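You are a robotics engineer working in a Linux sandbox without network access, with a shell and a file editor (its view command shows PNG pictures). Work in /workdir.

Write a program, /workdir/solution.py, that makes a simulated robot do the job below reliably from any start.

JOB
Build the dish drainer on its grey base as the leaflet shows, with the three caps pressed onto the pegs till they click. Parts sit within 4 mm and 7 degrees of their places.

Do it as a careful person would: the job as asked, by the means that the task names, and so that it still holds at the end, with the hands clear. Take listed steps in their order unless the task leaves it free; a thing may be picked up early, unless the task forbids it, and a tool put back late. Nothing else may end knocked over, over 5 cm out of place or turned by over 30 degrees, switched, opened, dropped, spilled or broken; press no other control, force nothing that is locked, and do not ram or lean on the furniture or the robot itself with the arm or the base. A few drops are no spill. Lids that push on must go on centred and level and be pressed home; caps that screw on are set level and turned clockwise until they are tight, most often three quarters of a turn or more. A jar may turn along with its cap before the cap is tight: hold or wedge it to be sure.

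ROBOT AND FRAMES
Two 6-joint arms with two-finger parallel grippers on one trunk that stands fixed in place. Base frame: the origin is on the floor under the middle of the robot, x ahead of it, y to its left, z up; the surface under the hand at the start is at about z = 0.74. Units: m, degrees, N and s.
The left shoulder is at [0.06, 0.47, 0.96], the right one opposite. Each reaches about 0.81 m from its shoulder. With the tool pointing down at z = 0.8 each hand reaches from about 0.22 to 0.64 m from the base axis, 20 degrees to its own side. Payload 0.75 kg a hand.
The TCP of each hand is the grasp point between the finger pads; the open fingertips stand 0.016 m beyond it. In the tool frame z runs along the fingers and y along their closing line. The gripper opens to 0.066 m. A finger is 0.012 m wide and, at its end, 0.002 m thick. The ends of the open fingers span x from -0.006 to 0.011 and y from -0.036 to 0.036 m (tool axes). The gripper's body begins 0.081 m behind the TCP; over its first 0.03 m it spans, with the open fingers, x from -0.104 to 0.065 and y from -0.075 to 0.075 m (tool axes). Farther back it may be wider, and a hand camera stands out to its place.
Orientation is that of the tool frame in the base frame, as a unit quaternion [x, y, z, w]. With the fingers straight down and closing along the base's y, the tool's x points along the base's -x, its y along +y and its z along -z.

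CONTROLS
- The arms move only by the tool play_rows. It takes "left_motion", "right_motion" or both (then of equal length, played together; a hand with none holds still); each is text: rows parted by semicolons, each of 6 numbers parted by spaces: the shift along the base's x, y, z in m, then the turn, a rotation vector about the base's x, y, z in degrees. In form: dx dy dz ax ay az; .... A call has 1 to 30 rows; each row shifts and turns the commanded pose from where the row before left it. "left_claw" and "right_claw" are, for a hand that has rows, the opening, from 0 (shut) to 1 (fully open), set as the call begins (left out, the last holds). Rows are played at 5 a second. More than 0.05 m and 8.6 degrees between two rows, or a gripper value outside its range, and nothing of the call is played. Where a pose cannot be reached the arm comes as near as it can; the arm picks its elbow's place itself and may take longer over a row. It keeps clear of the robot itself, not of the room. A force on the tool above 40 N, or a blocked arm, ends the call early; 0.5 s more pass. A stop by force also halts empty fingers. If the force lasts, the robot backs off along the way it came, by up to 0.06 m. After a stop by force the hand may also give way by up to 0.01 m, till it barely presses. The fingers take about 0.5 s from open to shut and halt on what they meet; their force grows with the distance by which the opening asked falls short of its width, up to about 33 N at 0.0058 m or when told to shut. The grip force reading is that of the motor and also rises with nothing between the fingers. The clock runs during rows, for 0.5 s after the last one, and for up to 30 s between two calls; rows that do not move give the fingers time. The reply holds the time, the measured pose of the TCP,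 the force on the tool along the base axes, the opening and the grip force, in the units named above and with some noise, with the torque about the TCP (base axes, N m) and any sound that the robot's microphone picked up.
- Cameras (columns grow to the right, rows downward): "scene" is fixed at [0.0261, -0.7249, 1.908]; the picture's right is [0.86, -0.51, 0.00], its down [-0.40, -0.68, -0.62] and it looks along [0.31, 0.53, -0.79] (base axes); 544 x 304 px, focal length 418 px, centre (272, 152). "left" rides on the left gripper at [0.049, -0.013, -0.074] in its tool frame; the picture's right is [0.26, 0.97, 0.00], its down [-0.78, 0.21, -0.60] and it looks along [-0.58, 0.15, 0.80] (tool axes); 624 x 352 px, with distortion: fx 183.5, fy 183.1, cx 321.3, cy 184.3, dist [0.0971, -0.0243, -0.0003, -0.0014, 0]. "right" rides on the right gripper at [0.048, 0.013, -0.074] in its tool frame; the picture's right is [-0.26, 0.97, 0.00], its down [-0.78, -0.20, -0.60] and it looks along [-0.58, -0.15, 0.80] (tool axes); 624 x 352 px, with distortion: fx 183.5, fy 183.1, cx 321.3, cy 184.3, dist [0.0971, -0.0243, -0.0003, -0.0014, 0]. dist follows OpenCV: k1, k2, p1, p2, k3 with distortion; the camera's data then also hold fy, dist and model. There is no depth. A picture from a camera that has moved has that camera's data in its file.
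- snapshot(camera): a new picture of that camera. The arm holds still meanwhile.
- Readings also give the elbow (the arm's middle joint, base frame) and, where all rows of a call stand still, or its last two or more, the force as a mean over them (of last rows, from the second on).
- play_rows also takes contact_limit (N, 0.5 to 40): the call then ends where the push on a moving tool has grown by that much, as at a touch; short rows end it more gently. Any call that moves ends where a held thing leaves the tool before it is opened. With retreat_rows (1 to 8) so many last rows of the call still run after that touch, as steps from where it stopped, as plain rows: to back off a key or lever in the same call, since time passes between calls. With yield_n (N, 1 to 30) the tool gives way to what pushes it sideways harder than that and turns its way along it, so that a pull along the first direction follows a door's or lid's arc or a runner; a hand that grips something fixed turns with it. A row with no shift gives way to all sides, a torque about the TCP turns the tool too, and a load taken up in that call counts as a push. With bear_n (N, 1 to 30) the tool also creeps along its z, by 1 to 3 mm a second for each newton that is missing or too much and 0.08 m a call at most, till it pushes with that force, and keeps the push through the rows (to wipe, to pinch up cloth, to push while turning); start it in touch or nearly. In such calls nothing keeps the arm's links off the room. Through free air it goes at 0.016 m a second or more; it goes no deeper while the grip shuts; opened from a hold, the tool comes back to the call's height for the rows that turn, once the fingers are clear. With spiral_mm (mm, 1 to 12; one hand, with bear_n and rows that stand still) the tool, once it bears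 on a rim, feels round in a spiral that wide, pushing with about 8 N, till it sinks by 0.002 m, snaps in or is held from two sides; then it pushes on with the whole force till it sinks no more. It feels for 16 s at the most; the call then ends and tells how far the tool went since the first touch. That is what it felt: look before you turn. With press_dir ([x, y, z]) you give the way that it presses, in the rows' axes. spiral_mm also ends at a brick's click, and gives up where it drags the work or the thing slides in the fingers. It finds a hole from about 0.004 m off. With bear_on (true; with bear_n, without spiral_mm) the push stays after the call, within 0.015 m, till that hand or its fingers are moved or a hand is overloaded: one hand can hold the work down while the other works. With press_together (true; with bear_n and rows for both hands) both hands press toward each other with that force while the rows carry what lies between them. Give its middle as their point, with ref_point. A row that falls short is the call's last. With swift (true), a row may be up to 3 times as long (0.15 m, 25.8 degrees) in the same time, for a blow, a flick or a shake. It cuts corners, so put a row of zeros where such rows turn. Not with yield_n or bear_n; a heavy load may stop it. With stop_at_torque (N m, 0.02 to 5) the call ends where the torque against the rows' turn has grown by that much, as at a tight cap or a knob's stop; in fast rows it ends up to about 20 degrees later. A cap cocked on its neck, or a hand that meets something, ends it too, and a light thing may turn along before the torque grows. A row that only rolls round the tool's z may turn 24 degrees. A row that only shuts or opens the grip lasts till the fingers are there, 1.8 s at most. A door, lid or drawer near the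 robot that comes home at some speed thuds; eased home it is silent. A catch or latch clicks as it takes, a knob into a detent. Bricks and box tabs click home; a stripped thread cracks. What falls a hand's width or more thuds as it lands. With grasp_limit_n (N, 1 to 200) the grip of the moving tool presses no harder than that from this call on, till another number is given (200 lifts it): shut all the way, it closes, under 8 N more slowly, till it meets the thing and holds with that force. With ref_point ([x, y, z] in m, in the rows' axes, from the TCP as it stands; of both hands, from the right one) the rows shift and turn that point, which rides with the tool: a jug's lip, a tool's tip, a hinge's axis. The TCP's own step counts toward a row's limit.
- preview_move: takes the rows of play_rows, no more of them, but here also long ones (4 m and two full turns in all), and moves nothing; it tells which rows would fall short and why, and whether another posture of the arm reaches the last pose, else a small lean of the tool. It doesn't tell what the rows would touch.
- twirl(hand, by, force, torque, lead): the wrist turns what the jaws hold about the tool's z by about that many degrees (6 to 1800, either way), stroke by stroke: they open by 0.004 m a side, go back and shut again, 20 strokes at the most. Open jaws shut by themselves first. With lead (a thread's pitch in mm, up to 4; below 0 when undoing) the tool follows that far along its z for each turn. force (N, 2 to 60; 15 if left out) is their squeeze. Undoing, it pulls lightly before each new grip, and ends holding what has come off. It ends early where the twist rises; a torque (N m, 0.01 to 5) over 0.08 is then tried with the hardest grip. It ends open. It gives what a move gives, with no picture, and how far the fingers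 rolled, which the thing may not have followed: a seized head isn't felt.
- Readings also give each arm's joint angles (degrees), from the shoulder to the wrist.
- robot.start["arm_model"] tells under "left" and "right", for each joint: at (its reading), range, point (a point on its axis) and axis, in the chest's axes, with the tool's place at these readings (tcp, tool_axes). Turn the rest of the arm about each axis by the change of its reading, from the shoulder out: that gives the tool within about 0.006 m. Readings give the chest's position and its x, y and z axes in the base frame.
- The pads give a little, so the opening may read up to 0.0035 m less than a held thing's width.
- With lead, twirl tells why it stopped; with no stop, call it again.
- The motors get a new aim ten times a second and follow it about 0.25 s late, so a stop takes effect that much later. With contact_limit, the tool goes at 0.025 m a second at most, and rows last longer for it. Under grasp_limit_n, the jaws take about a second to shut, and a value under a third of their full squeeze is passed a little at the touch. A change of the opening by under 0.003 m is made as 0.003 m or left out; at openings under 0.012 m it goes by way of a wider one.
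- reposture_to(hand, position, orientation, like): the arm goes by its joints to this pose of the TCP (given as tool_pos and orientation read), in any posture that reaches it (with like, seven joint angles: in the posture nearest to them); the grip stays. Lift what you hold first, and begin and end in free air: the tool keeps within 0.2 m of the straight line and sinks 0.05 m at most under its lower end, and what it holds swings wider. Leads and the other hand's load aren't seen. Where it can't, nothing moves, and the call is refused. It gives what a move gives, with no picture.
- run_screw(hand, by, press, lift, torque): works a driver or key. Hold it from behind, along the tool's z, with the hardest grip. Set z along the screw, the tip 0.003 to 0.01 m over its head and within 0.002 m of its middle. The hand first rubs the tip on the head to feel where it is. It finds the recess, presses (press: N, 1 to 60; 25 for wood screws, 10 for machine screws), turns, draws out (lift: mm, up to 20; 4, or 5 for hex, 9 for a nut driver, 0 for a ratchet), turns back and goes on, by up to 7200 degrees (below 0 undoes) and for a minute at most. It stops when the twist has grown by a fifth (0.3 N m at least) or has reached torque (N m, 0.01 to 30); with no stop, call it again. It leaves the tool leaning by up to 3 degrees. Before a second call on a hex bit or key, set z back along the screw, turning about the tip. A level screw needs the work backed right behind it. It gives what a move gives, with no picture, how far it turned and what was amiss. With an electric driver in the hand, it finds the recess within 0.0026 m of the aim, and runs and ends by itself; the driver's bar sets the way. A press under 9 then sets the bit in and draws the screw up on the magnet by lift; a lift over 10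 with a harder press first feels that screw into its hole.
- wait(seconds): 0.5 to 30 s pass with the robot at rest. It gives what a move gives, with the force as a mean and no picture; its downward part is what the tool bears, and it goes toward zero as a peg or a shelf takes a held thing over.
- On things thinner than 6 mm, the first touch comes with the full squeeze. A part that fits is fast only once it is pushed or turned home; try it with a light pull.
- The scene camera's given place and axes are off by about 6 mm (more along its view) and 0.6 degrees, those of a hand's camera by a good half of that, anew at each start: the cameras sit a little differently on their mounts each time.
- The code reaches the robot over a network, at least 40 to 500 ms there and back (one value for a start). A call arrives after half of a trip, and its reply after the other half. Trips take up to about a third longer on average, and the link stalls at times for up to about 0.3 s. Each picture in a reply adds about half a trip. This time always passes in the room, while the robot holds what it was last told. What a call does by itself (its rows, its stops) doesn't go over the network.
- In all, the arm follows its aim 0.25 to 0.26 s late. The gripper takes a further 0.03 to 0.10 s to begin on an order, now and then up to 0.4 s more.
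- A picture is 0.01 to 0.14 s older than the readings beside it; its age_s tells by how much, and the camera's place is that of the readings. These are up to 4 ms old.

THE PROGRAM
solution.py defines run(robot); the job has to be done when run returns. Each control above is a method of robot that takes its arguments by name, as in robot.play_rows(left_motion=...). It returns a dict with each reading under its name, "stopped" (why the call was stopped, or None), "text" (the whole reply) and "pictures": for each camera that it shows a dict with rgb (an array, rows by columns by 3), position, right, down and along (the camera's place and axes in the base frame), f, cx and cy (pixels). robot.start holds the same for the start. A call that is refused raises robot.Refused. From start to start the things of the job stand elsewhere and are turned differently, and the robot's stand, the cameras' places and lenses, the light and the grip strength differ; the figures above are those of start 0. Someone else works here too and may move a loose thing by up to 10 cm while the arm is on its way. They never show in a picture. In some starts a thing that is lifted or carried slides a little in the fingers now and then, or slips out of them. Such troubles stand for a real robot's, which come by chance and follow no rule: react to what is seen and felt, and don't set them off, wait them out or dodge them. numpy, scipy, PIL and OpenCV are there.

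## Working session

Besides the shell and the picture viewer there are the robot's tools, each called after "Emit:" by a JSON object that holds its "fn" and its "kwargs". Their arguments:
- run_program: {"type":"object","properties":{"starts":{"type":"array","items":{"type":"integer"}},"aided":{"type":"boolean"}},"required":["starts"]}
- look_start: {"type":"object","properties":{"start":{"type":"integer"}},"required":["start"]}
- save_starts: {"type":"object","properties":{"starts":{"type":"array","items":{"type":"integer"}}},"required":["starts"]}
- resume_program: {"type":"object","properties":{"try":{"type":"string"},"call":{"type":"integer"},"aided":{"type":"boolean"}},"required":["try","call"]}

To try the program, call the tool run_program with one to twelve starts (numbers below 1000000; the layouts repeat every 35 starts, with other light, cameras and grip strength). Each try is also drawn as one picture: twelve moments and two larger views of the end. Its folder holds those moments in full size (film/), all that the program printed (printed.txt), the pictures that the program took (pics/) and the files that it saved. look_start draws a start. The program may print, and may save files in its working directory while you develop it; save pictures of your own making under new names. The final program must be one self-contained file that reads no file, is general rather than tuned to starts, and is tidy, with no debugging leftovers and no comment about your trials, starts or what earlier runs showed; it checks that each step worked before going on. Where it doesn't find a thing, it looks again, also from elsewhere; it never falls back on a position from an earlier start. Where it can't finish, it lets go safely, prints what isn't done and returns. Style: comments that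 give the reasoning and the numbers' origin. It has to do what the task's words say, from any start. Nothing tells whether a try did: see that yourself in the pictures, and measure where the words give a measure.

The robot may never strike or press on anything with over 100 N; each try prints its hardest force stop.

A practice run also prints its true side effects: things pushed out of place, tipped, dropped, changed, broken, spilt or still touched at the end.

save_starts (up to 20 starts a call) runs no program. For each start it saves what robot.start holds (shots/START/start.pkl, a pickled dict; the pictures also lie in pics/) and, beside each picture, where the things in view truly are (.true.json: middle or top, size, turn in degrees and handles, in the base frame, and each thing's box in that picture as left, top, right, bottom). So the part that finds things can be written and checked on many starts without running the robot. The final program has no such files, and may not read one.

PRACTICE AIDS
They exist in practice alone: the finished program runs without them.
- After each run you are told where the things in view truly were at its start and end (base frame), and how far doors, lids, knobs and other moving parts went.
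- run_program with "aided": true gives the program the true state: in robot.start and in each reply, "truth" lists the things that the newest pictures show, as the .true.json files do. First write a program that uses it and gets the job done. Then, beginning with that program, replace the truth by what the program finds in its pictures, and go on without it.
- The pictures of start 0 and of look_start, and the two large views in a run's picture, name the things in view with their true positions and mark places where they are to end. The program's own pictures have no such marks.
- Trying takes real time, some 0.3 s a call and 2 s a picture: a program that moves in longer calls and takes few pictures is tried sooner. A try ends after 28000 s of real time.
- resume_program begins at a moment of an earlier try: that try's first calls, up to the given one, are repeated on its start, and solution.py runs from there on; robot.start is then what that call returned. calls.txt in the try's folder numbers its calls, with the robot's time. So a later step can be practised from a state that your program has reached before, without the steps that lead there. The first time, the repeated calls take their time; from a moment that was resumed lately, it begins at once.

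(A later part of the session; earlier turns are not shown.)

```bash
cd /workdir; cp -r src src_bak_0440; cat src/i_plan.py
```

```text
# ----------------------------------------------------------------------------
# Planning: which hand takes a part how. Costs are squares of how far a hold
# is from an easy one, each in the measure at which it begins to matter.
# ----------------------------------------------------------------------------
class Kind:
    """How a sort of part is handled. 'turns' is in how many headings it looks alike, 'entry' how deep it goes
    into its seat, and 'care' how much more than a pick its seating needs an arm that is not stretched.
    A fallen part has a Kind of its own, with the poses in which it lies on the table ('rest') and topples ('brink')."""

    def __init__(self, name, width, turns, entry, care, span, grasps, rest=None, brink=None):
        self.name, self.shape, self.width, self.entry, self.care = name, SHAPES[name], width * MM, entry * MM, care
        self.rest, self.brink = rest, brink
        self.feet = np.array([(-span / 2, 0, 0), (span / 2, 0, 0)]) * MM
        self.turns = np.array([flat(0, 0, 2 * np.pi * i / turns) for i in range(turns)])
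        self.grasps, self.cost = (np.array(column) for column in zip(*grasps))


def bar_grasps(offsets, yaws=(0,)):
    """Across the bar with the tips 4 mm over its underside. Far off its middle its weight would turn it,
    and with much tilt the camera comes down on it.
    Right by the stand the hand has to lean sideways; the pads then roll the bar till it lies square in them."""
    square = [(pose(pointing(0, tilt), (x * MM, 0, 0.0228)), (x / 42) ** 2 + 0.4 * (tilt < 5) + 2 * (tilt > 35))
              for x in offsets for tilt in (-15, 0, 12, 22, 31, 39)]
    leaning = [(pose(pointing(0, 0, roll), (x * MM, 0, 0.012)) @ shift(0, 0, -0.0164), 20.0)
               for x in (-25, 0) for roll in (-20, 20)]
    return [(flat(0, 0, yaw * DEG) @ G, cost) for yaw in yaws for G, cost in square + leaning]


KINDS = {kind.name: kind for kind in (
    Kind("bearer", 20, 2, 9, 1, 190, bar_grasps((-55, -40, -20, 0, 20, 40))),
    Kind("hoop rail", 22, 2, 15, 1, 240, bar_grasps((-65, -45, -25, 0, 25, 45))),
    Kind("peg rail", 22, 1, 15, 1, 240, bar_grasps((-65, -45, -25, 0, 25, 45), (0, 180))),
    # The sleeve is round, so the hand may roll about it. Over 20 degrees of tilt, one foot is out of the picture;
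    # with little of either, the camera looks along the near leg and the fingers hide the far one.
    Kind("hoop", 13, 2, 17, 2, 76,
         [(pose(pointing(0, tilt, roll), (0, 0, 0.0925)),
           ((tilt - 12) / 25) ** 2 + 2.5 * (tilt > 20) + 3 * (tilt < 5 and abs(roll) < 18))
          for tilt in (-12, 0, 10, 16, 24, 32, 40) for roll in range(-36, 37, 9)]),
    # A low grip leaves the foot less lever against the pads; from a steep one the foot is hidden.
    Kind("peg", 14, 24, 17, 2, 0,
         [(pose(pointing(0, tilt), (0, 0, z * MM)), ((tilt - 28) / 15) ** 2 + (z - 66) / 50)
          for tilt in (12, 20, 28, 35, 42, 49) for z in (66, 86)]),
    # A cap is lower than the fingertips are long, so it is taken by their last 13 mm.
    Kind("cap", 18, 24, 12, 1, 0,
         [(pose(pointing(0, tilt), (0, 0, 0.0085)) @ shift(-0.0034, 0, -0.011), ((tilt - 18) / 25) ** 2)
          for tilt in (-28, -15, 0, 11, 20, 28, 36, 43)]
         + [(pose(pointing(0, tilt), (0, 0, 0.0115)) @ shift(-0.0005, 0, -0.0135), 8.0) for tilt in (43, 49, 54)]),
    Kind("cup", 54, 24, 15, 1, 0,
         [(pose(pointing(0, tilt), (0, 0, 0.076)), ((tilt - 12) / 30) ** 2) for tilt in (-28, -15, 0, 12, 22, 31, 39)]))}


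def by_the_tips(R, point, depth):
    """The grasp in which the middle of the fingers' ends is that far beyond the point."""
    return pose(R, point) @ shift(-0.0034, 0, depth - 0.0164)


def fallen_round(name, radius, height, depth):
    """A hand that takes a lying part leaning by some 45 degrees, stands it up by leaning as much the other way.
    One that is upside down is first laid on its side. 'height' is where on its axis it is taken."""
    kind, rest = KINDS[name], shift(-height, 0, radius) @ pose(rot([0, 90 * DEG, 0]))
    grasps = [(by_the_tips(pointing(0, side * tilt), (0, 0, height), depth), 0.0)
              for side in (1, -1) for tilt in (20, 38, 45, 53, 62, 90, 127, 135, 142)]
    return Kind(name, kind.width / MM, 24, kind.entry / MM, 1, 0, grasps, rest)


def fallen_hoop():
    """The sleeve lies 6 mm over the table, so the hand may lean by 20 degrees at most to take it."""
    grasps = [(by_the_tips(pointing(0, 0, side * roll), (0, 0, 0.0915), depth * MM), (8 - depth) / 2)
              for side in (1, -1) for roll, depth in ((15, 8), (35, 8), (55, 5), (70, 2), (78, 3), (88, 4))]
    return Kind("hoop", 13, 2, 17, 1, 76, grasps, shift(0, 0.05, 0.003) @ pose(rot([88 * DEG, 0, 0])))


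def fallen_bar(name, quarters):
    """A bar that has rolled by quarter turns cannot be set upright with a finger under it. It is taken by the last
    8 mm of the fingers, and set on an edge 5 degrees past its balance; any farther and the hand would touch the table."""
    sizes, side = (SHAPES[name].boxes[0][1][1] * 2, 0.026 if name == "bearer" else 0.028), np.sign(quarters)
    wide, tall = sizes[::-1] if quarters % 2 else sizes

    def lying(quarters, tall):
        return shift(0, 0, tall / 2) @ pose(rot([quarters * np.pi / 2, 0, 0])) @ shift(0, 0, -sizes[1] / 2)

    offsets = (-30, 30) if name == "bearer" and quarters % 2 else (-30, 0, 30)     # no finger goes into the middle notch
    grasps = [(inv(lying(quarters, tall)) @ by_the_tips(pointing(yaw, tilt), (x * MM, 0, tall), 0.008), (x / 40) ** 2)
              for yaw in (0, 180) for tilt in (0, 8, 20, 32) for x in offsets]
    edge = shift(0, -side * tall / 2, 0)
    brink = edge @ pose(rot([side * (np.arctan(tall / wide) - 5 * DEG), 0, 0])) @ inv(edge) @ lying(quarters - side, wide)
    return Kind(name, wide / MM, 1, 0, 1, 0, grasps, lying(quarters, tall), shift(0, 0, -MM) @ brink)


FALLEN = {"peg": fallen_round("peg", 0.007, 0.07, 0.0025), "cap": fallen_round("cap", 0.009, 0.0088, 0.004),
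          "cup": fallen_round("cup", 0.027, 0.058, 0.01), "hoop": fallen_hoop(),
          **{(name, quarters): fallen_bar(name, quarters)
             for name in ("bearer", "hoop rail", "peg rail") for quarters in (-2, -1, 1, 2)}}


def handling(name, X):
    """How a part in the pose X is handled."""
    if name in FALLEN:
        return KINDS[name] if X[2, 2] > np.cos(25 * DEG) else FALLEN[name]
    return FALLEN.get((name, round(np.arctan2(X[2, 1], X[2, 2]) / (np.pi / 2))), KINDS[name])


# The leaflet's steps in their order, with the seats in the tray's frame: bearers on its floor, rails 15 mm deep
# in their notches, hoops and pegs down in their holes, caps 12 mm over the pegs' tips, the cup on its pin.
STEPS = (("bearer", [flat(x, 0, 90 * DEG, 0.006) for x in (-0.12, 0.12)]),
         ("hoop rail", [shift(0, y, 0.017) for y in (-0.076, 0)]),
         ("peg rail", [shift(0, 0.076, 0.017)]),
         ("hoop", [flat(0.048 * i, -0.038, 90 * DEG, 0.028) for i in range(-2, 3)]),
         ("peg", [shift(x, 0.076, 0.028) for x in (-0.096, -0.036, 0.024)]),
         ("cap", [shift(x, 0.076, 0.126) for x in (-0.096, -0.036, 0.024)]),
         ("cup", [shift(0.108, 0.076, 0.045)]))


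# The room that the hand has to have. Where that leaves no way, it may brush a thing and go nearer its joints' ends.
USUAL, LENIENT = 0.0015, -0.002


def beyond(value, limit, measure):
    return (np.maximum(value - limit, 0) / measure) ** 2


def strain(arm, T, care=1.0, lenient=False):
    """The cost of tool poses; infinite out of reach, near a joint's end or near the straight wrist."""
    _, shoulder, _, roll, bend, spin = np.moveaxis(arm.angles_for(T), -1, 0) / DEG
    wrist = wrist_of(arm.name, arm.nominal(T))
    reach = np.maximum(np.linalg.norm(wrist, axis=-1), np.linalg.norm(wrist + 0.025 * UP, axis=-1))
    lean = np.arccos(np.clip(-T[..., 2, 2], -1, 1)) / DEG
    cost = (care * (beyond(reach, 0.5, 0.045) + beyond(reach, REACH, 0.002)) + beyond(-reach, -0.3, 0.07)
            + beyond(shoulder, 65, 1) + beyond(-bend, -45, 15) + (roll / 50) ** 2 + beyond(np.abs(spin), 90, 40)
            + (lean / 32) ** 2 + beyond(lean, 60, 10))
    for failed in arm.failed:   # holds within some 5 cm and 25 degrees of one that has failed are shunned
        cost = cost + 8 * np.exp(-((((T - failed) * (1, 1, 1, 12)) / 0.6) ** 2).sum((-2, -1)))
    possible = ((reach < REACH + 0.008 + 0.004 * lenient) & (reach > 0.17) & (shoulder < 69 + lenient)
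                & (bend > 18 - 9 * lenient) & (bend < 118 + 4 * lenient)
                & (np.abs(roll) < 80 + 6 * lenient) & (np.abs(spin) < 155 + 10 * lenient))
    return np.where(possible, cost, np.inf)


class Obstacles:
    """Bodies, given as shapes with their poses, together with the table and the robot's own stand."""

    def __init__(self, bodies):
        self.bodies = [(shape, T) for shape, T in bodies]
        balls = [np.c_[apply(T, shape.bulk[:, :3]), shape.bulk[:, 3]] for shape, T in self.bodies]
        self.balls = np.vstack(balls or np.zeros((1, 4)))

    def clearance(self, poses, gap, load=None):
        """How near the hand comes to anything in these poses. 'load' is the hull of what it carries."""
        hulls = fingers(round(gap / MM)) + PALM + ([] if load is None else [load])
        planes, firsts = np.vstack([h.planes for h in hulls]), np.cumsum([0] + [len(h.planes) for h in hulls[:-1]])
        least, poses = 0.05, np.array(poses)
        for T in poses:
            balls = self.balls[np.linalg.norm(self.balls[:, :3] - T[:3, 3] + 0.06 * T[:3, 2], axis=1) < 0.22]
            if len(balls):
                outside = np.maximum.reduceat(apply(inv(T), balls[:, :3]) @ planes[:, :3].T + planes[:, 3], firsts, axis=1)
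                least = min(least, (outside.min(1) - balls[:, 3]).min())
        # Corners against faces. Heights are known better than places, hence the 4 mm to their credit.
        corners = np.vstack([apply(T, np.vstack([h.corners for h in hulls])) for T in poses])
        least = min(least, corners[:, 2].min() - TABLE_Z + 0.004)
        for shape, T in self.bodies:
            local = apply(inv(T), corners[corners[:, 2] < T[2, 3] + shape.high[2] + 0.04])
            for low, high, _ in shape.boxes if len(local) else ():
                least = min(least, np.maximum(low - local, local - high).max(1).min() + 0.004)
        # The robot keeps the whole box round the gripper off its stand, by these limits (from preview_move),
        # and each arm's foot is about 0.1 m in radius.
        x, y, z = np.vstack([corners] + [apply(T, PALM_BOX) for T in poses]).T
        feet = np.hypot(x - SHOULDER["left"][0], np.abs(y) - SHOULDER["left"][1])[:len(corners)]
        return min(least, np.maximum(x - 0.152, z - 0.88).min(), np.maximum(x - 0.175, z - 0.835).min(), feet.min() - 0.11)


def backed_off(arm, T, way):
    """The empty hand leaves a hold along its fingers for 25 mm, then upward."""
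    return arm.pull_in(shift(0, 0, max(way - 0.025, 0)) @ T @ shift(0, 0, -min(way, 0.025)), 0.012 * (way < 0.03))


def load_hull(shape, in_tool):
    box = np.array(list(itertools.product(*zip(np.maximum(shape.low, (-1, -1, 0)), np.minimum(shape.high, (1, 1, 0.11))))))
    return Hull(apply(in_tool, box) / MM)


class Site:
    """A pose of a part, and the cost of holding it there by arm, turn and grasp. Room is checked on demand."""

    def __init__(self, arms, kind, X, obstacles=None, seated=False, grasps=None, margin=USUAL):
        self.arms, self.kind, self.obstacles, self.margin = list(arms), kind, obstacles, margin
        self.grasps = kind.grasps if grasps is None else grasps
        self.holds = X @ kind.turns[:, None] @ self.grasps
        self.cost = np.array([strain(arm, self.holds, kind.care if seated else 1.0, margin == LENIENT) for arm in self.arms])
        self.checked = np.isinf(self.cost)

    def check(self, a, grasp):
        """Whether the cheapest turn for this arm and grasp has been checked; if not, it is now."""
        turn = self.cost[a, :, grasp].argmin()
        if self.checked[a, turn, grasp]:
            return True
        arm, T, kind = self.arms[a], self.holds[turn, grasp], self.kind
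        room = self.obstacles.clearance([T], kind.width + 0.008)
        if room > self.margin:
            leaving = [backed_off(arm, T, way) for way in (0.012, 0.025, 0.05, 0.09)]
            room = min(room, self.obstacles.clearance(leaving, kind.width + 0.008))
        if room > self.margin:
            lifted = [arm.pull_in(shift(0, 0, up) @ T, 0.01 * (up < 0.04)) for up in (0.012, 0.03, 0.055, 0.085, 0.12)]
            room = min(room, self.obstacles.clearance(lifted, kind.width))
        if room > self.margin and np.linalg.norm(lifted[-1][:2, 3] - T[:2, 3]) > 0.003:
            load = load_hull(kind.shape, inv(self.grasps[grasp]))
            room = min(room, self.obstacles.clearance(lifted[1:], kind.width, load) + 0.002)
        self.cost[a, turn, grasp] += beyond(-room, -0.008, 0.003) if room > self.margin else np.inf
        self.checked[a, turn, grasp] = True
        return False

    def best_hold(self):
        """Its cost and its turn."""
        while True:
            a, turn, grasp = np.unravel_index(self.cost.argmin(), self.cost.shape)
            if self.check(a, grasp):
                return self.cost[a, turn, grasp], self.kind.turns[turn]


def best_legs(start, end, relays=(), tolls=(), limit=np.inf, fewest=1):
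    """The cheapest way to carry a part from site to site, in up to three legs by way of the relays. It is sought as if
    there were room everywhere, and anew whenever a hold on it turns out tight. Returns the cost and the legs,
    each as arm, grasp in the part's frame and number of the relay (None for the end)."""
    sites, kind = [*relays, start, end], start.kind
    cost = np.array([site.cost.min(1).ravel() for site in sites])
    grasping = np.tile(kind.cost, len(start.arms))
    for _ in range(2500):
        held, laid = [cost[-2] + grasping], []
        for _ in range(2 * bool(relays)):
            laid.append((held[-1] + cost[:-2]).min(1) + tolls)
            held.append((laid[-1][:, None] + cost[:-2]).min(0) + grasping)
        totals = (np.array(held) + cost[-1]).min(1)
        last = fewest - 1 + totals[fewest - 1:].argmin()
        if totals[last] >= limit:
            break
        legs, to = [], -1
        for leg in range(last, -1, -1):
            hold = (held[leg] + cost[to]).argmin()
            source = (laid[leg - 1] + cost[:-2, hold]).argmin() if leg else -2
            legs.insert(0, (source, to, *divmod(hold, len(kind.cost))))
            to = source
        holds = sorted((i, a, grasp) for source, to, a, grasp in legs for i in (source, to))
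        tight = next((i for i, a, grasp in holds if not sites[i].check(a, grasp)), None)
        if tight is None:
            return totals[last], [(start.arms[a], kind.turns[sites[source].cost[a, :, grasp].argmin()] @ kind.grasps[grasp],
                                   None if to < 0 else to) for source, to, a, grasp in legs]
        cost[tight] = sites[tight].cost.min(1).ravel()
    return np.inf, []
```

```bash
cd /workdir; cat src/j_scene.py
```

```text
# ----------------------------------------------------------------------------
# The things of this job, and how they are told in a set of pictures
# ----------------------------------------------------------------------------
AREA = Plane((0.1, -0.85), (0.92, 0.9))     # all that the arms reach, with room for a bar's far end
FROM_SHOULDERS = np.array([np.linalg.norm(AREA.xy - SHOULDER[name][:2], axis=-1) for name in HANDS])
BETWEEN_ARMS = FROM_SHOULDERS.max(0) < 0.9      # the tray stands before the robot
SURE, LIKELY = 1.5, 1.25    # of 2 for edges and colour; from afar a part printed on the leaflet may pass as likely

# Where hoops and pegs stand in their holder; a hoop's holes are narrow, a peg can lean by 3 degrees.
HOLDER_SLOTS = {"hoop": [flat(0.044 * i, 0.028, 90 * DEG, 0.005) for i in range(-2, 3)],
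                "peg": [shift(0.066 * i, -0.065, 0.005) for i in range(-1, 2)]}
IN_HOLE = {"hoop": sigma(0.4, 0.4, 0.3, 1.5, 0.2, 0.4), "peg": sigma(0.4, 0.4, 0.3, 1.5, 1.5, 0)}
STANDS_ON = {"hoop rail": "bearer", "peg rail": "bearer", "hoop": "hoop rail",
             "peg": "peg rail", "cap": "peg", "cup": "peg rail"}


def look_alikes(body, T):
    """The poses that leave a part's colour about where it is at T. A hoop's colour is that of its sleeve alone,
    a bar most likely lies on one of its faces, and a cap is nearly a ball."""
    middle = shift(*body.shape.skin().mean(0) * (0, 0, 1))
    if body.kind == "cap":
        turns = [(0, 0), (0, 180)] + [(yaw, 90) for yaw in range(0, 360, 45)]
        return [T] + [flat(*(T @ middle)[:2, 3], yaw * DEG, (T @ middle)[2, 3]) @ pose(rot([0, tilt * DEG, 0])) @ inv(middle)
                      for yaw, tilt in turns]
    rolls = np.linspace(0, 2 * np.pi, 36 if body.kind == "hoop" else 4 if body.shape.boxes else 2, endpoint=False)
    if body.shape.boxes:
        off = wrap(np.arctan2(T[2, 1], T[2, 2]), np.pi / 2)
        rolls = np.r_[rolls - off, rolls[:4 * (abs(off) > 8 * DEG)]]
    return [T @ middle @ pose(rot([roll, 0, 0])) @ inv(middle) for roll in rolls]


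class Spot:
    """A place for a part: its pose under a parent, how deep it goes in there, and the part that is in it."""

    def __init__(self, kind, T, parent=None, entry=0.0):
        self.kind, self.T, self.parent, self.entry = kind, T, parent, entry
        self.supports, self.body, self.clicked = [], None, False

    def goal(self):
        """A seat follows the parts under it, which have some play in their own seats."""
        if not self.supports or any(seat.body is None for seat in self.supports):
            return self.T if self.parent is None else self.parent.world() @ self.T
        poses = [seat.body.world() @ inv(seat.T) @ self.T for seat in self.supports]
        if len(poses) == 1:
            return poses[0]
        a, b = (apply(T, (apply(inv(self.T), seat.T[:3, 3])[0], 0, 0)) for T, seat in zip(poses, self.supports))
        return flat(*(a + b)[:2] / 2, np.arctan2(*(b - a)[1::-1]), (self.parent.world() @ self.T)[2, 3])


class Scene(World):
    def __init__(self):
        super().__init__()
        counts = {"tray": 1, "holder": 1, **{kind: len(seats) for kind, seats in STEPS}}
        self.parts = {kind: [self.add(Node(kind, np.eye(4), None, kind), np.zeros(6)) for _ in range(n)]
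                      for kind, n in counts.items()}
        self.tray, self.holder = self.parts["tray"][0], self.parts["holder"][0]
        self.rails = self.parts["hoop rail"] + self.parts["peg rail"]
        self.edge, self.table, self.reachable = 0.0, None, BETWEEN_ARMS
        self.seats = {}
        for kind, poses in STEPS:
            self.seats[kind] = [Spot(KINDS[kind], T, self.tray, KINDS[kind].entry) for T in poses]
            for i, seat in enumerate(self.seats[kind]):
                below = self.seats.get(STANDS_ON.get(kind), [])
                seat.supports = below[i:i + 1] if kind == "cap" else below
        self.slots = {kind: [Spot(KINDS[kind], T, self.holder, 0.019) for T in poses]
                      for kind, poses in HOLDER_SLOTS.items()}
        for kind, slots in self.slots.items():
            for slot, body in zip(slots, self.parts[kind]):
                slot.body, body.T, body.parent = body, slot.T, self.holder

    def missing(self):
        return [body for bodies in self.parts.values() for body in bodies if body not in self.bodies]

    def unfilled(self):
        """The kinds of the empty seats, in the leaflet's order."""
        return [kind for kind, seats in self.seats.items() for seat in seats if seat.body is None]

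    def spots(self, kind):
        """The seats and slots for this sort of part, as far as what carries them is there."""
        spots = self.seats.get(kind, []) + self.slots.get(kind, [])
        return [spot for spot in spots if all(seat.body for seat in spot.supports)]

    def spot_of(self, body):
        spots = self.seats.get(body.kind, []) + self.slots.get(body.kind, [])
        return next((spot for spot in spots if spot.body is body), None)

    def under(self, body):
        """All that a part rests on. If it is in its place, so are they."""
        spot = self.spot_of(body)
        below = [seat.body for seat in spot.supports if seat.body] if spot else []
        return {*body.chain()[1:], *below}.union(*map(self.under, below))

    def vacate(self, body):
        if spot := self.spot_of(body):
            spot.body = None

    @contextlib.contextmanager
    def imagined(self):
        saved = self.save()
        spots = {spot: spot.body for spots in (*self.seats.values(), *self.slots.values()) for spot in spots}
        yield
        self.restore(saved)
        for spot, body in spots.items():
            spot.body = body

    def imagine(self, body, spot):
        self.vacate(body)
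        body.T, body.parent, spot.body = spot.T, spot.parent, body

    def lose(self, body):
        """The body is not where it was thought; that place is kept as where to look first."""
        self.forget(body)
        self.vacate(body)
        body.T, body.parent, body.doubts = body.world(), None, 0

    def settle(self, body):
        """Tells from a part's pose whether it is home in a seat or slot, stands on the table or lies astray."""
        X, feet = body.world(), KINDS[body.kind].feet
        self.vacate(body)
        body.handling = handling(body.kind, X)
        lean = np.cross(X[:3, 2], UP)
        upright = pose(rot(lean) @ X[:3, :3], X[:3, 3])
        for spot in self.spots(body.kind):
            goal = spot.goal()
            # Of the headings in which the part looks alike it takes the seat's, since other seats follow it.
            turn = max(spot.kind.turns, key=lambda turn: goal[:3, 0] @ (X @ turn)[:3, 0])
            off = apply(X @ turn, feet) - apply(goal, feet)
            # A seat leaves under 2 mm of play, and what stands on its rim is 7 mm higher at least; so a part that
            # is no higher than its seat is in it. One that others are seated on is there, however little of it shows.
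            measure = 1 + 2 * any(seat.body and spot in seat.supports for seats in self.seats.values() for seat in seats)
            down = -0.01 < off[:, 2].min() and off[:, 2].max() < 0.0035 * measure
            down &= body.kind != "cap" or spot.clicked      # a loose cap stands only 2 mm higher than a fast one
            near = np.linalg.norm(off[:, :2], axis=1).max() < 0.0045 * measure
            if spot.body is None and down and near and X[2, 2] > np.cos(5 * DEG * measure):
                T = shift(0, 0, goal[2, 3] - X[2, 3]) @ (X if body.kind in IN_HOLE else upright) @ turn
                spot.body = body
                return self.put(body, inv(spot.parent.world()) @ T, IN_HOLE.get(body.kind, level(0.7, 0.3)), spot.parent)
        for floor, parent in ((TABLE_Z, None), (TABLE_Z + 0.006, self.tray)):
            if np.abs(apply(X, feet)[:, 2] - floor).max() < 0.0028 and X[2, 2] > np.cos(5 * DEG):
                T = shift(0, 0, floor - X[2, 3]) @ upright
                return self.put(body, T if parent is None else inv(parent.T) @ T, level(1, 0.5), parent)
        if len(body.handling.turns) > 2:    # a round part is described with its y level, so that a grasp closes level
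            X = X @ flat(0, 0, np.arctan2(-X[2, 1], -X[2, 0]))
        return self.put(body, X, sigma(1.5, 1.5, 1.5, 2, 2, 1))

    def obstacles(self, *without):
        return Obstacles((body.shape, body.world()) for body in self.bodies + self.scenery if body not in without)

    def prior(self, body):
        return IN_HOLE[body.kind] if body.parent is self.holder else level(6, 3)

    def find_edge(self, pictures):
        """The table's near edge runs across, somewhere before the tray: the floor turns to bare top there."""
        bare, seen = AREA.lay(self, pictures, TABLE_Z, lambda picture: picture.bare)
        x, y = AREA.xy[:, 0, 0], AREA.xy[0, :, 1]
        middle = np.abs(y - self.tray.T[1, 3]) < 0.4
        share = (bare * seen)[:, middle].sum(1) / (seen[:, middle].sum(1) + 5)
        rise = np.convolve(share, np.repeat([1, -1], 8), "same") * (x < self.tray.T[0, 3] - 0.1)
        self.edge = x[np.argmax(rise)]
        self.reachable = (x > self.edge)[:, None] & (np.abs(y - self.tray.T[1, 3]) < 0.7) & (FROM_SHOULDERS.min(0) < 0.8)

    def bound_table(self, pictures):
        """Things are put down between those that stood there and on bare top that adjoins them, up to 25 mm
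        from its end. Not behind the tray: the leaflet leans there."""
        bare, seen = AREA.lay(self, pictures, TABLE_Z, lambda picture: picture.bare)
        x, y, back = AREA.xy[:, 0, 0], AREA.xy[0, :, 1], self.tray.T[0, 3] + 0.13
        taken = np.concatenate([apply(body.world(), body.shape.P)[:, 1] for body in self.bodies])
        between = (y > taken.min() - 0.02) & (y < taken.max() + 0.02)
        stretches = ndimage.label(between | ((bare * (seen > 0.1))[(x > self.edge + 0.02) & (x < back)].mean(0) > 0.8))[0]
        top = y[stretches == stretches[between][0]]
        self.table = np.array([(self.edge, min(top[0] + 0.025, taken.min())), (back, max(top[-1] - 0.025, taken.max()))])

    def riders(self, body):
        return [one for ones in self.parts.values() for one in ones if one.parent is body]

    def confirm(self, pictures, body, T, spread):
        """Tries the body near T. Returns how well its edges and its colour agree with the pictures, up to 2."""
        self.put(body, T, spread)
        for rider in self.riders(body):
            self.put(rider, rider.T, IN_HOLE.get(rider.kind, level(1, 0.5)) / 3, body)
        views, group = best_views(self, pictures, body, 3), [body] + self.riders(body)
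        shown, fitting = np.array(list(self.fit(views, group, scan=True).values())).T
        fitting, colour = shown @ fitting / (shown.sum() + 1), colour_share(self, views, group)
        log("confirm %s %s: %.0f %.2f colour %.2f" % (body.kind, body.place().round(3), shown.sum(), fitting, colour))  #dev
        if fitting < 0.3 or colour < 0.6 or self.table is None:
            return (fitting + colour) * (fitting > 0.3 and colour > 0.6)
        # Which way up it is shows in its holes. A pose that is not level has to fit clearly better than one that is.
        holes = max(hole_contrast(self, pictures, SHAPES[body.kind], body.T @ flat(0, 0, end)) for end in (0, np.pi))
        log("   holes %.2f up %.2f" % (holes, body.T[2, 2]))  #dev
        return fitting + colour + holes - 0.1 * (body in self.rails) - 0.08 * (body.T[2, 2] < np.cos(2 * DEG))

    def take_best(self, pictures, body, tries, close, enough=1.65):
        """Confirms the tries in turn till one is good enough, and keeps the best if it is sure. One that is only likely
        counts near the places looked at from 'close' by (anywhere if that is None); else it is where to look next."""
        before = self.save()
        best = (LIKELY, before)
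        for arguments in tries:
            quality = self.confirm(pictures, body, *arguments)
            if quality > best[0]:
                best = (quality, self.save())
            self.restore(before)
            if quality > enough:
                break
        T = best[1][0][body][0]
        near = close is None or any(np.linalg.norm(T[:3, 3] - place) < 0.15 for place in close)
        self.restore(best[1] if near or best[0] >= SURE else before)
        body.T, body.quality = T, best[0]
        return body in self.bodies

    def as_standing(self, pictures, body):
        """The tries for a body that stands on the table or on the tray's floor."""
        found = [T for score, T in find(self, pictures, body.kind, AREA, allowed=self.reachable) if score > 0.6]
        if body is self.holder:
            return [(T @ flat(0, 0, turn), level(8, 4)) for T in found[:2] for turn in (0, np.pi)]
        in_tray = [self.tray in self.bodies and (np.abs(apply(inv(self.tray.T), T[:3, 3])) < self.tray.shape.high).all()
                   for T in found]
        return [(shift(0, 0, 0.006 * inside) @ T, level(6, 3)) for T, inside in zip(found, in_tray)]

    def as_pushed(self, pictures, body):
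        """The tray or the holder has not moved at all, or by 10 cm at most and with less than a quarter turn."""
        near = np.linalg.norm(AREA.xy - body.T[:2, 3], axis=-1) < 0.15
        found = [T @ flat(0, 0, np.pi * (T[:2, 0] @ body.T[:2, 0] < 0))
                 for _, T in find(self, pictures, body.kind, AREA, allowed=near)]
        return [(T, level(8, 4)) for T in [body.T] + found]

    def as_seated(self, body):
        """One that was lost over a seat may have fallen into it."""
        seats = [spot.goal() for spot in self.spots(body.kind) if spot.body is None and spot.parent in self.bodies]
        return [(shift(0, 0, 0.003) @ T, sigma(3, 3, 4, 3, 3, 2))
                for T in seats if np.linalg.norm(T[:2, 3] - body.T[:2, 3]) < 0.04]

    def as_fallen(self, pictures, body):
        """A part that fell may lie anyhow. If it is not made out, the likeliest spot of its colour is looked at next."""
        clues = Clues(self, pictures, body.shape)
        places = clues.peaks(self.table[0] - (0, 0.02), self.table[1] + (0.05, 0.02))
        found = sorted((clues.best_pose(place) for place in places), key=lambda one: -one[0])
        log("clues", [(round(float(s), 2), X[:3, 3].round(3).tolist()) for s, X in found])  #dev
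        if found:
            body.T = found[0][1]
        spread = sigma(2, 2, 2, *[10 if body.kind == "cap" else 3] * 3)
        return [(X, spread) for clue, T in found if clue > max(0.15, 0.7 * found[0][0])
                for X in look_alikes(body, T) if apply(X, body.shape.bulk[:, :3])[:, 2].min() > TABLE_Z - 0.006]

    def find_part(self, pictures, body, close):
        if self.table is None:
            return self.take_best(pictures, body, self.as_standing(pictures, body), close)
        if body.kind in HOLDER_SLOTS and self.take_best(pictures, body, self.as_seated(body), []):
            return True
        # On its side or upside down a part can pass for one that stands, so all ways are compared.
        tries = [] if body.kind in HOLDER_SLOTS else self.as_seated(body) + self.as_standing(pictures, body)[:3]
        tries += self.as_fallen(pictures, body)
        return self.take_best(pictures, body, tries, close, 1.92 if body.shape.boxes else 2.5)

    def sort_rails(self, pictures, rails):
        """The rails differ by their holes alone, which also tell the peg rail's ends apart."""
        poses = [[rail.T, rail.T @ flat(0, 0, np.pi)] for rail in rails]
        views = [best_views(self, pictures, rail, 3) for rail in rails]
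        contrast = np.array([[[hole_contrast(self, seen, SHAPES[rail.kind], T) for T in both]
                              for seen, both in zip(views, poses)] for rail in rails])
        log("holes", str(contrast[-2:].astype(float).round(2).tolist()))  #dev
        for i, j in zip(*linear_sum_assignment(-contrast.max(2))):
            self.put(rails[i], poses[j][contrast[i, j].argmax()], level(2, 1))
            rails[i].shape = SHAPES[rails[i].kind]

    def find_parts(self, pictures, close):
        """Large things first: each makes the cameras' places surer and explains its colour away for the next."""
        tries = self.as_standing if self.table is None else self.as_pushed
        if self.tray not in self.bodies and not self.take_best(pictures, self.tray, tries(pictures, self.tray), None):
            return []
        if self.table is None:
            self.find_edge(pictures)
            self.scenery = [Node("leaflet", find_leaflet(self, pictures, self.tray.place()), None, "leaflet")]
        if self.holder not in self.bodies:
            self.take_best(pictures, self.holder, tries(pictures, self.holder), None)
        others = [body for kind in ("bearer", "hoop", "peg", "cup", "cap") for body in self.parts[kind]]
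        wanted = [body for body in self.rails + others if body not in self.bodies and body.parent is None]
        rails = [body for body in wanted if body in self.rails]
        for rail in rails:
            rail.shape = SHAPES["rail"]
        for body in wanted:
            self.find_part(pictures, body, close)
        if rails and all(rail in self.bodies for rail in rails):
            self.sort_rails(pictures, rails)
        else:
            for rail in rails:
                self.forget(rail)
        return [body for body in wanted if body in self.bodies]
```

```bash
cd /workdir; sed -n 1,340p src/m_job.py
```

```text
# ----------------------------------------------------------------------------
# The job
# ----------------------------------------------------------------------------
# A hand's views of its half of the table: ahead of the tray and to the hand's side (m), and the hand's heading.
SWEEP = ((0, 0, -80), (0, 0.05, -25), (-0.15, 0.14, -10), (0, 0.29, -80), (0, 0.52, -70), (0.03, 0.38, 0))
SLID = 4 * MM       # a held part that seems to have moved by more than this is past what one picture puts right


class Trouble(Exception):
    """A step did not work; the job goes on from what is known now."""


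class Failed(Trouble):
    """A step did not work, and the hold may be to blame."""


class GiveUp(Exception):
    """There is nothing left to try."""


def absent(shown, fitting, pixels, coloured):
    """Whether a thing's edges and its colour together say that it is not there."""
    return (shown > 6 and fitting < 0.35 and coloured < 0.7 or shown > 20 and fitting < 0.2
            or pixels > 150 and coloured < 0.35 and (shown < 6 or fitting < 0.6))


def surely_absent(shown, fitting, pixels, coloured):
    """The same, but proof against glare and against a thing of which only a sliver shows."""
    return shown > 25 and fitting < 0.2 or pixels > 1500 and coloured < 0.3 and fitting < 0.6


def between_fingers(arm, body):
    """The pads give by up to 3.5 mm."""
    return -0.0055 < arm.gap - body.handling.width < 0.004


def slip(body, T):
    """How far the held part's feet are aside from where its earlier pose T in the hand had them."""
    feet = KINDS[body.kind].feet
    return np.linalg.norm((apply(inv(T) @ body.T, feet) - feet)[:, :2], axis=1).max()


class Job:
    def __init__(self, robot):
        self.scene = Scene()
        self.arms = self.scene.hands = {name: Arm(self.scene, name, robot) for name in HANDS}
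        self.load = dict.fromkeys(self.arms.values())
        self.sweeps, self.tray_set, self.gripped = 0, False, np.eye(4)

    # ---- getting about ----
    def travel(self, arm, T, margin=0.022):
        for other in self.arms.values():
            if other is not arm:
                self.park(other)
        self.fly(arm, T, margin)

    def fly(self, arm, T, margin=0.022):
        """Up, across at the lowest height that clears everything, and down."""
        A, body = arm.tool_at(arm.q), self.load[arm]
        obstacles = self.scene.obstacles(body)
        hull = None if body is None else load_hull(body.shape, body.T)
        gap = arm.claw * FULL_GAP if body is None else arm.gap
        # Tall things that are lost are most likely still standing near by.
        lowest = max(min(A[2, 3], T[2, 3]), 0.9 if self.scene.missing() else 0)
        for z in np.arange(lowest, max(lowest + 0.001, 1.09), 0.015):
            top = [arm.pull_in(shift(0, 0, max(z - P[2, 3], 0)) @ P) for P in (A, T)]
            path = arm.across(*top)
            if obstacles.clearance(top[:1] + path, gap, hull) > margin:
                break
        if z > A[2, 3] + 0.002:
            arm.climb(A, z)
        arm.through(path)
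        if z > T[2, 3] + 0.002:
            arm.climb(T, T[2, 3], z)

    def park(self, arm):
        T = pose(pointing(), SHOULDER[arm.name] * (1, 1.1, 1) + (0.2, 0, 0.07))
        if arm.miss(T) > 0.05:
            self.fly(arm, T, 0.04)

    def view(self, arm, target, yaw, distance=0.36):
        """Takes a picture with the target 8 degrees ahead of the fingers' line, the middle of what they leave free."""
        target = np.array([target[0], target[1], TABLE_Z])
        outward = unit((target - SHOULDER[arm.name]) * (1, 1, 0))
        for lean in sorted(range(-24, 41, 4), key=lambda lean: abs(lean - 1)):
            R = rot(np.cross(outward, UP) * lean * DEG) @ pointing(yaw)
            T = pose(R, target - R @ (arm.camera.T[:3, 3] + distance * unit(np.array([-0.15, 0, 1]))))
            if np.isfinite(strain(arm, T)):
                break
        else:
            T = arm.pull_in(pose(rot(np.cross(outward, UP) * 25 * DEG) @ pointing(yaw), target - 0.12 * outward + 0.27 * UP))
        body = self.load[arm]
        hull = None if body is None else load_hull(body.shape, body.T)
        obstacles = self.scene.obstacles(body)
        for _ in range(8):
            if obstacles.clearance([T], arm.gap, hull) > 0.03:
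                break
            T = arm.pull_in(shift(0, 0, 0.015) @ T)
        self.travel(arm, T, 0.03)
        return arm.look()

    # ---- seeing ----
    def sweep(self):
        """Sideways views each cover a strip across the table, forward ones a strip along it.
        Each further sweep looks from other places."""
        scene, pictures = self.scene, []
        middle = scene.tray.T[:2, 3] if scene.tray.T[0, 3] else np.array([0.47, 0.05])
        off = 0.06 * np.sqrt(self.sweeps) * heading(2.4 * self.sweeps + 0.8)[:2]
        self.sweeps += 1
        for arm, side in zip(self.arms.values(), (1, -1)):
            if self.load[arm] is None and any(self.load.values()):
                continue
            for ahead, aside, yaw in SWEEP:
                pictures.append(self.view(arm, middle + off + (ahead, side * aside), side * yaw))
                if len(pictures) == 1 and scene.tray not in scene.bodies:
                    score, T = find(scene, pictures, "tray", AREA, allowed=BETWEEN_ARMS, count=1)[0]
                    middle = T[:2, 3] if score > 0.6 else middle
        return pictures

    def survey(self):
        """Finds the parts and the arms' errors together."""
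        scene, pictures = self.scene, []
        for arm in self.arms.values():
            self.park(arm)
        fresh = scene.save()
        for _ in range(3):
            pictures = pictures[-12:] + self.sweep()
            scene.restore(fresh)
            for arm in self.arms.values():
                scene.fit_mount(arm, [picture for picture in pictures if picture.hand is arm])
            for picture in pictures:
                scene.pose_hands(picture)
                scene.prepare(picture)
            before = scene.save()
            align(scene, pictures, Plane((0.15, -0.7), (0.8, 0.8), 0.007))
            scene.find_parts(pictures, None)
            scene.refit(pictures, before, scene.prior)
            if not scene.missing():
                scene.bound_table(pictures)
                for cap in scene.parts["cap"]:
                    if cap.quality < SURE:
                        scene.lose(cap)
                return
        raise GiveUp("not found: " + ", ".join(body.kind for body in scene.missing()))

    def take_in(self, picture):
        """Fits what is near, but for things that are not where they were. Returns what shows of each."""
        scene = self.scene
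        scene.pose_hands(picture)
        eye = picture.hand.camera.place()
        near = [one for one in scene.bodies
                if np.linalg.norm(one.place() - eye) < eye[2] - TABLE_Z + 0.17 + 0.7 * one.shape.high.max()]
        saved = scene.save()
        fits = scene.fit([picture], near, scan=True)
        for carrier in (scene.tray, scene.holder):
            # One that was pushed takes all along that is in it.
            group = [one for one in near if carrier in one.chain()]
            shown, fitting = np.array([(0, 0)] + [fits[one] for one in group]).T
            if shown.sum() > 30 and shown @ fitting < 0.55 * shown.sum():
                usual = scene.save()
                scene.restore(saved)
                scene.loosen(carrier, level(8, 3))
                loose, wide = scene.save(), scene.fit([picture], near, scan=True)
                log("   CARRIER", carrier.kind, "%.0f of %.0f -> %.0f" % (shown @ fitting, shown.sum(), sum(np.prod(wide[one]) for one in group)), (untwist(inv(usual[0][carrier][0]) @ carrier.T) * U).round(1))  #dev
                if sum(np.prod(wide[one]) for one in group) > max(shown @ fitting + 0.25 * shown.sum(), 0.6 * shown.sum()):
                    saved, fits = loose, wide
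                else:
                    scene.restore(usual)
        colours = scene.support(picture)
        odd = [one for one in near if absent(*fits[one], *colours[one])]
        note_view(self, picture.hand, picture, saved, fits, colours, odd, [picture.about] if hasattr(picture, "about") else [])  #dev
        if odd:
            scene.restore(saved)
            fits.update(scene.fit([picture], [one for one in near if one not in odd], scan=True))
        for one in near:
            if colours[one][0] > 150:
                one.doubts = (one.doubts + 1) * (one in odd)
        for one in near:
            if one not in odd and np.prod(fits[one]) > 15:
                for carrier in scene.under(one):
                    carrier.doubts = 0
        return {one: (*fits.get(one, (0, 0)), *colours[one]) for one in scene.bodies}

    def see(self, arm, body, *needed):
        """Takes a picture. The body is also tried farther from where it was: it may have slid in the fingers.
        It and the other needed things have to be there. Returns the picture."""
        scene, picture = self.scene, arm.look()
        picture.about = body  #dev
        seen, held = self.take_in(picture), body is self.load[arm]
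        for measure in (6, 18, 30) if held else (1,):
            saved, before = scene.save(), body.world()
            if held:
                self.slacken(body, measure)
            else:
                scene.loosen(body, level(8, 5) if abs(before[2, 3] - TABLE_Z) < 0.002 else sigma(3, 3, 4, 4, 4, 3))
            wide = scene.fit([picture], [body], scan=True)[body]
            if np.prod(wide) > 1.05 * np.prod(seen[body][:2]) + 3:
                log("   WIDE", np.round(wide, 2), (untwist(inv(saved[0][body][0]) @ body.T) * U).round(1))  #dev
                # So large a shift may be larger still, along a bar, or the fit may have taken the neighbour.
                moved = not held and np.linalg.norm(body.place() - before[:3, 3]) > 0.007
                seen[body] = (99, 0, 999, 0) if moved else (*wide, *scene.support(picture)[body])
            else:
                scene.restore(saved)
            if not absent(*seen[body]) and (seen[body][0] < 15 or seen[body][1] > 0.55):
                break
        for one in (*needed, body):
            if (absent if one is body else surely_absent)(*seen[one]):
                if one is not self.load[arm]:
                    scene.lose(one)
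                raise Trouble("the %s is not where it was" % one.kind)
        body.doubts = 0
        return picture

    def search(self):
        """Looks for what is missing: from close by where it was or seems to be, else over the whole table."""
        scene, visited, sweeps = self.scene, [], self.sweeps
        for body in scene.bodies:
            if body.doubts > 2 and body in scene.bodies and body not in self.load.values():
                scene.lose(body)
        while lost := [body for body in scene.missing() if body.parent is None]:
            places = [body.place() for body in lost
                      if all(np.linalg.norm((body.place() - place)[:2]) > 0.04 for place in visited)]
            close = bool(places) and len(visited) < 3 * (1 + self.sweeps - sweeps)
            if not close and self.sweeps > sweeps + 2:
                raise GiveUp("not found: " + ", ".join(body.kind for body in lost))
            log("SEARCH", "close" if close else "wide", *[(body.kind, body.place().round(3)) for body in lost])  #dev
            visited += places[:close]
            pictures = self.look_round(places[0]) if close else self.sweep()
            for picture in pictures:
                self.take_in(picture)
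            checkpoint(self, "search")  #dev
            for body in scene.find_parts(pictures, places[:close]):
                scene.settle(body)
                log("  found", body.kind, body.place().round(3), scene.spot_of(body) is not None, "up %.2f" % body.world()[2, 2])  #dev

    def look_round(self, place, distance=0.29):
        """Four views from different sides, by the nearer hand or by the one that is at work."""
        arm = min(self.load, key=lambda arm: np.linalg.norm(place - SHOULDER[arm.name]) - (self.load[arm] is not None))
        azimuth = np.arctan2(*(place - SHOULDER[arm.name])[1::-1])
        return [self.view(arm, place + 0.05 * heading(azimuth + (aside * DEG)), azimuth / DEG + yaw, distance)
                for aside, yaw in ((180, 0), (-90, 55), (0, 0), (90, -55))]

    # ---- handling ----
    def opening(self, arm, body, hold):
        """As wide as the neighbours allow, up to 12 mm a side."""
        obstacles, width = self.scene.obstacles(body), body.handling.width
        poses = [backed_off(arm, hold, way) for way in (0, 0.012, 0.025, 0.05)]
        gaps = np.minimum(width + np.array([0.024, 0.018, 0.013, 0.008]), FULL_GAP)
        return max(gaps, key=lambda gap: min(obstacles.clearance(poses, gap), (gap - width) / 2))

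    def approach(self, arm, body, G):
        for way in (0.06, 0.022, 0.0):
            arm.hold = body.world() @ G
            if np.isinf(strain(arm, arm.hold, lenient=True)):
                raise Trouble("the %s is out of reach" % body.kind)
            T = backed_off(arm, body.world() @ G, way)
            if way > 0.05:
                self.travel(arm, T)
            else:
                arm.settle(T, 1.5 * MM)
            self.see(arm, body, *body.chain()[1:])
        if arm.miss(body.world() @ G) > 1.0 * MM:
            arm.settle(body.world() @ G, 1.0 * MM)
        if arm.miss(body.world() @ G) > 7 * MM:
            raise Failed("the hand does not get to the " + body.kind)

    def pick(self, arm, body, G):
        scene = self.scene
        log("PICK", arm.name, body.kind, body.place().round(3), describe(arm, body.world() @ G))  #dev
        arm.claw = self.opening(arm, body, body.world() @ G) / FULL_GAP
        self.approach(arm, body, G)
        claw = arm.claw
        arm.grip(0)
        log("  shut", arm.gap, (untwist(inv(arm.tool.T) @ body.world() @ G) * U).round(1))  #dev
        if not between_fingers(arm, body):
            arm.grip(claw * FULL_GAP)
            scene.lose(body)
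            raise Failed("the %s is not between the fingers" % body.kind)
        # The pads centre the part and square it up, but for a hoop's roll about its sleeve.
        T = twist(untwist(inv(arm.tool.T) @ body.world() @ G) * (1, 0, 1, body.kind == "hoop", 1, 0)) @ inv(G)
        if body.shape.boxes and body.handling.rest is None:
            turn = rot(np.cross(T[:3, 1], (0, np.sign(T[1, 1]), 0)))
            T = pose(turn @ T[:3, :3], T[:3, 3] * (1, 0, 1))
        scene.vacate(body)
        scene.put(body, T, sigma(0.5, 0.25, 0.5, 0.35, 0.3, 0.35), arm.tool, inv(T))
        self.slacken(body)
        self.load[arm], self.gripped = body, T
        self.disturb(arm)
        A = arm.tool.T
        arm.through([shift(0, 0, up) @ A for up in np.linspace(0.004, 0.028, 7)])
        self.see_held(arm)
        if slip(body, self.gripped) > SLID:
            self.examine(arm, body)

    def see_held(self, arm, *needed):
        if not between_fingers(arm, self.load[arm]):
            raise Trouble("the %s has slipped out" % self.load[arm].kind)
        return self.see(arm, self.load[arm], *needed)

    def disturb(self, arm):
        """Whatever stands near the fingers may have been nudged."""
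        for body in self.scene.bodies:
            if body.parent is None and distance_to(body.shape, body.T, arm.tool.place()) < 0.04:
                self.scene.loosen(body, sigma(0.4, 0.4, 0, 0, 0, 0.15))

    def slacken(self, body, measure=1.0):
        """A held part may have turned or slid between the pads."""
        roll = 1.0 if body.kind in ("hoop", "cap") else 0.2
        pitch = 0.6 if body.kind in ("hoop", "peg") and measure <= 1 else 1.5     # these hang from their grip
        self.scene.loosen(body, sigma(0.5, 0.15, 0.5, roll, pitch, 0.2) * measure, axes=inv(body.T))

    def examine(self, arm, body):
        """A part that has slid far fits a cluttered picture in many wrong ways; before the bare table its ends show."""
        place = bare_place(self.scene, arm)
        picture = self.view(arm, place, np.arctan2(*(place - SHOULDER[arm.name])[1::-1]) / DEG, 0.21)
        self.take_in(picture)
        self.seek_in_hand(picture, body)

    def seek_in_hand(self, picture, body):
        """Begins the fit from all along the ways that the part may have gone, coarsely first and then finely. Between
        flat pads any part turns about their closing line; a bar also slides lengthwise, and a hoop rolls (mm, degrees)."""
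        scene, bar = self.scene, bool(body.shape.boxes)
        was = body.T  #dev
        slides = range(-24, 25, 6) if bar else [0]
        rolls = (-6, 0, 6) if body.kind == "hoop" else [0]
        coarse = np.array(list(itertools.product(slides, rolls, (-7, 0, 7) if bar else range(-21, 22, 3))))
        spread = sigma(2, 0.3, 2, 2.5 if body.kind in ("hoop", "cap") else 0.5, 3 if bar else 1.2, 0.35)
        body.T = self.gripped
        for starts, measure in ((coarse, 1), (0.4 * coarse[np.abs(coarse).max(1) < 10], 0.6)):
            saved, results = scene.save(), []
            for slide, roll, turn in starts:
                scene.restore(saved)
                along = unit(body.T[:3, 0] * (1, 0, 1)) if slide or roll else np.zeros(3)
                body.T = pose(rot((0, turn * DEG, 0)) @ rot(roll * DEG * along), slide * MM * along) @ body.T
                scene.loosen(body, spread * measure, 0.0, inv(body.T))
                scene.fit([picture], [body], scan=True)
                # Of poses that look alike the nearest is the likeliest: 25 mm weigh as much as one edge point.
                results.append((scene.agreement(picture, body) - slip(body, self.gripped) / (25 * MM), scene.save()))
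```

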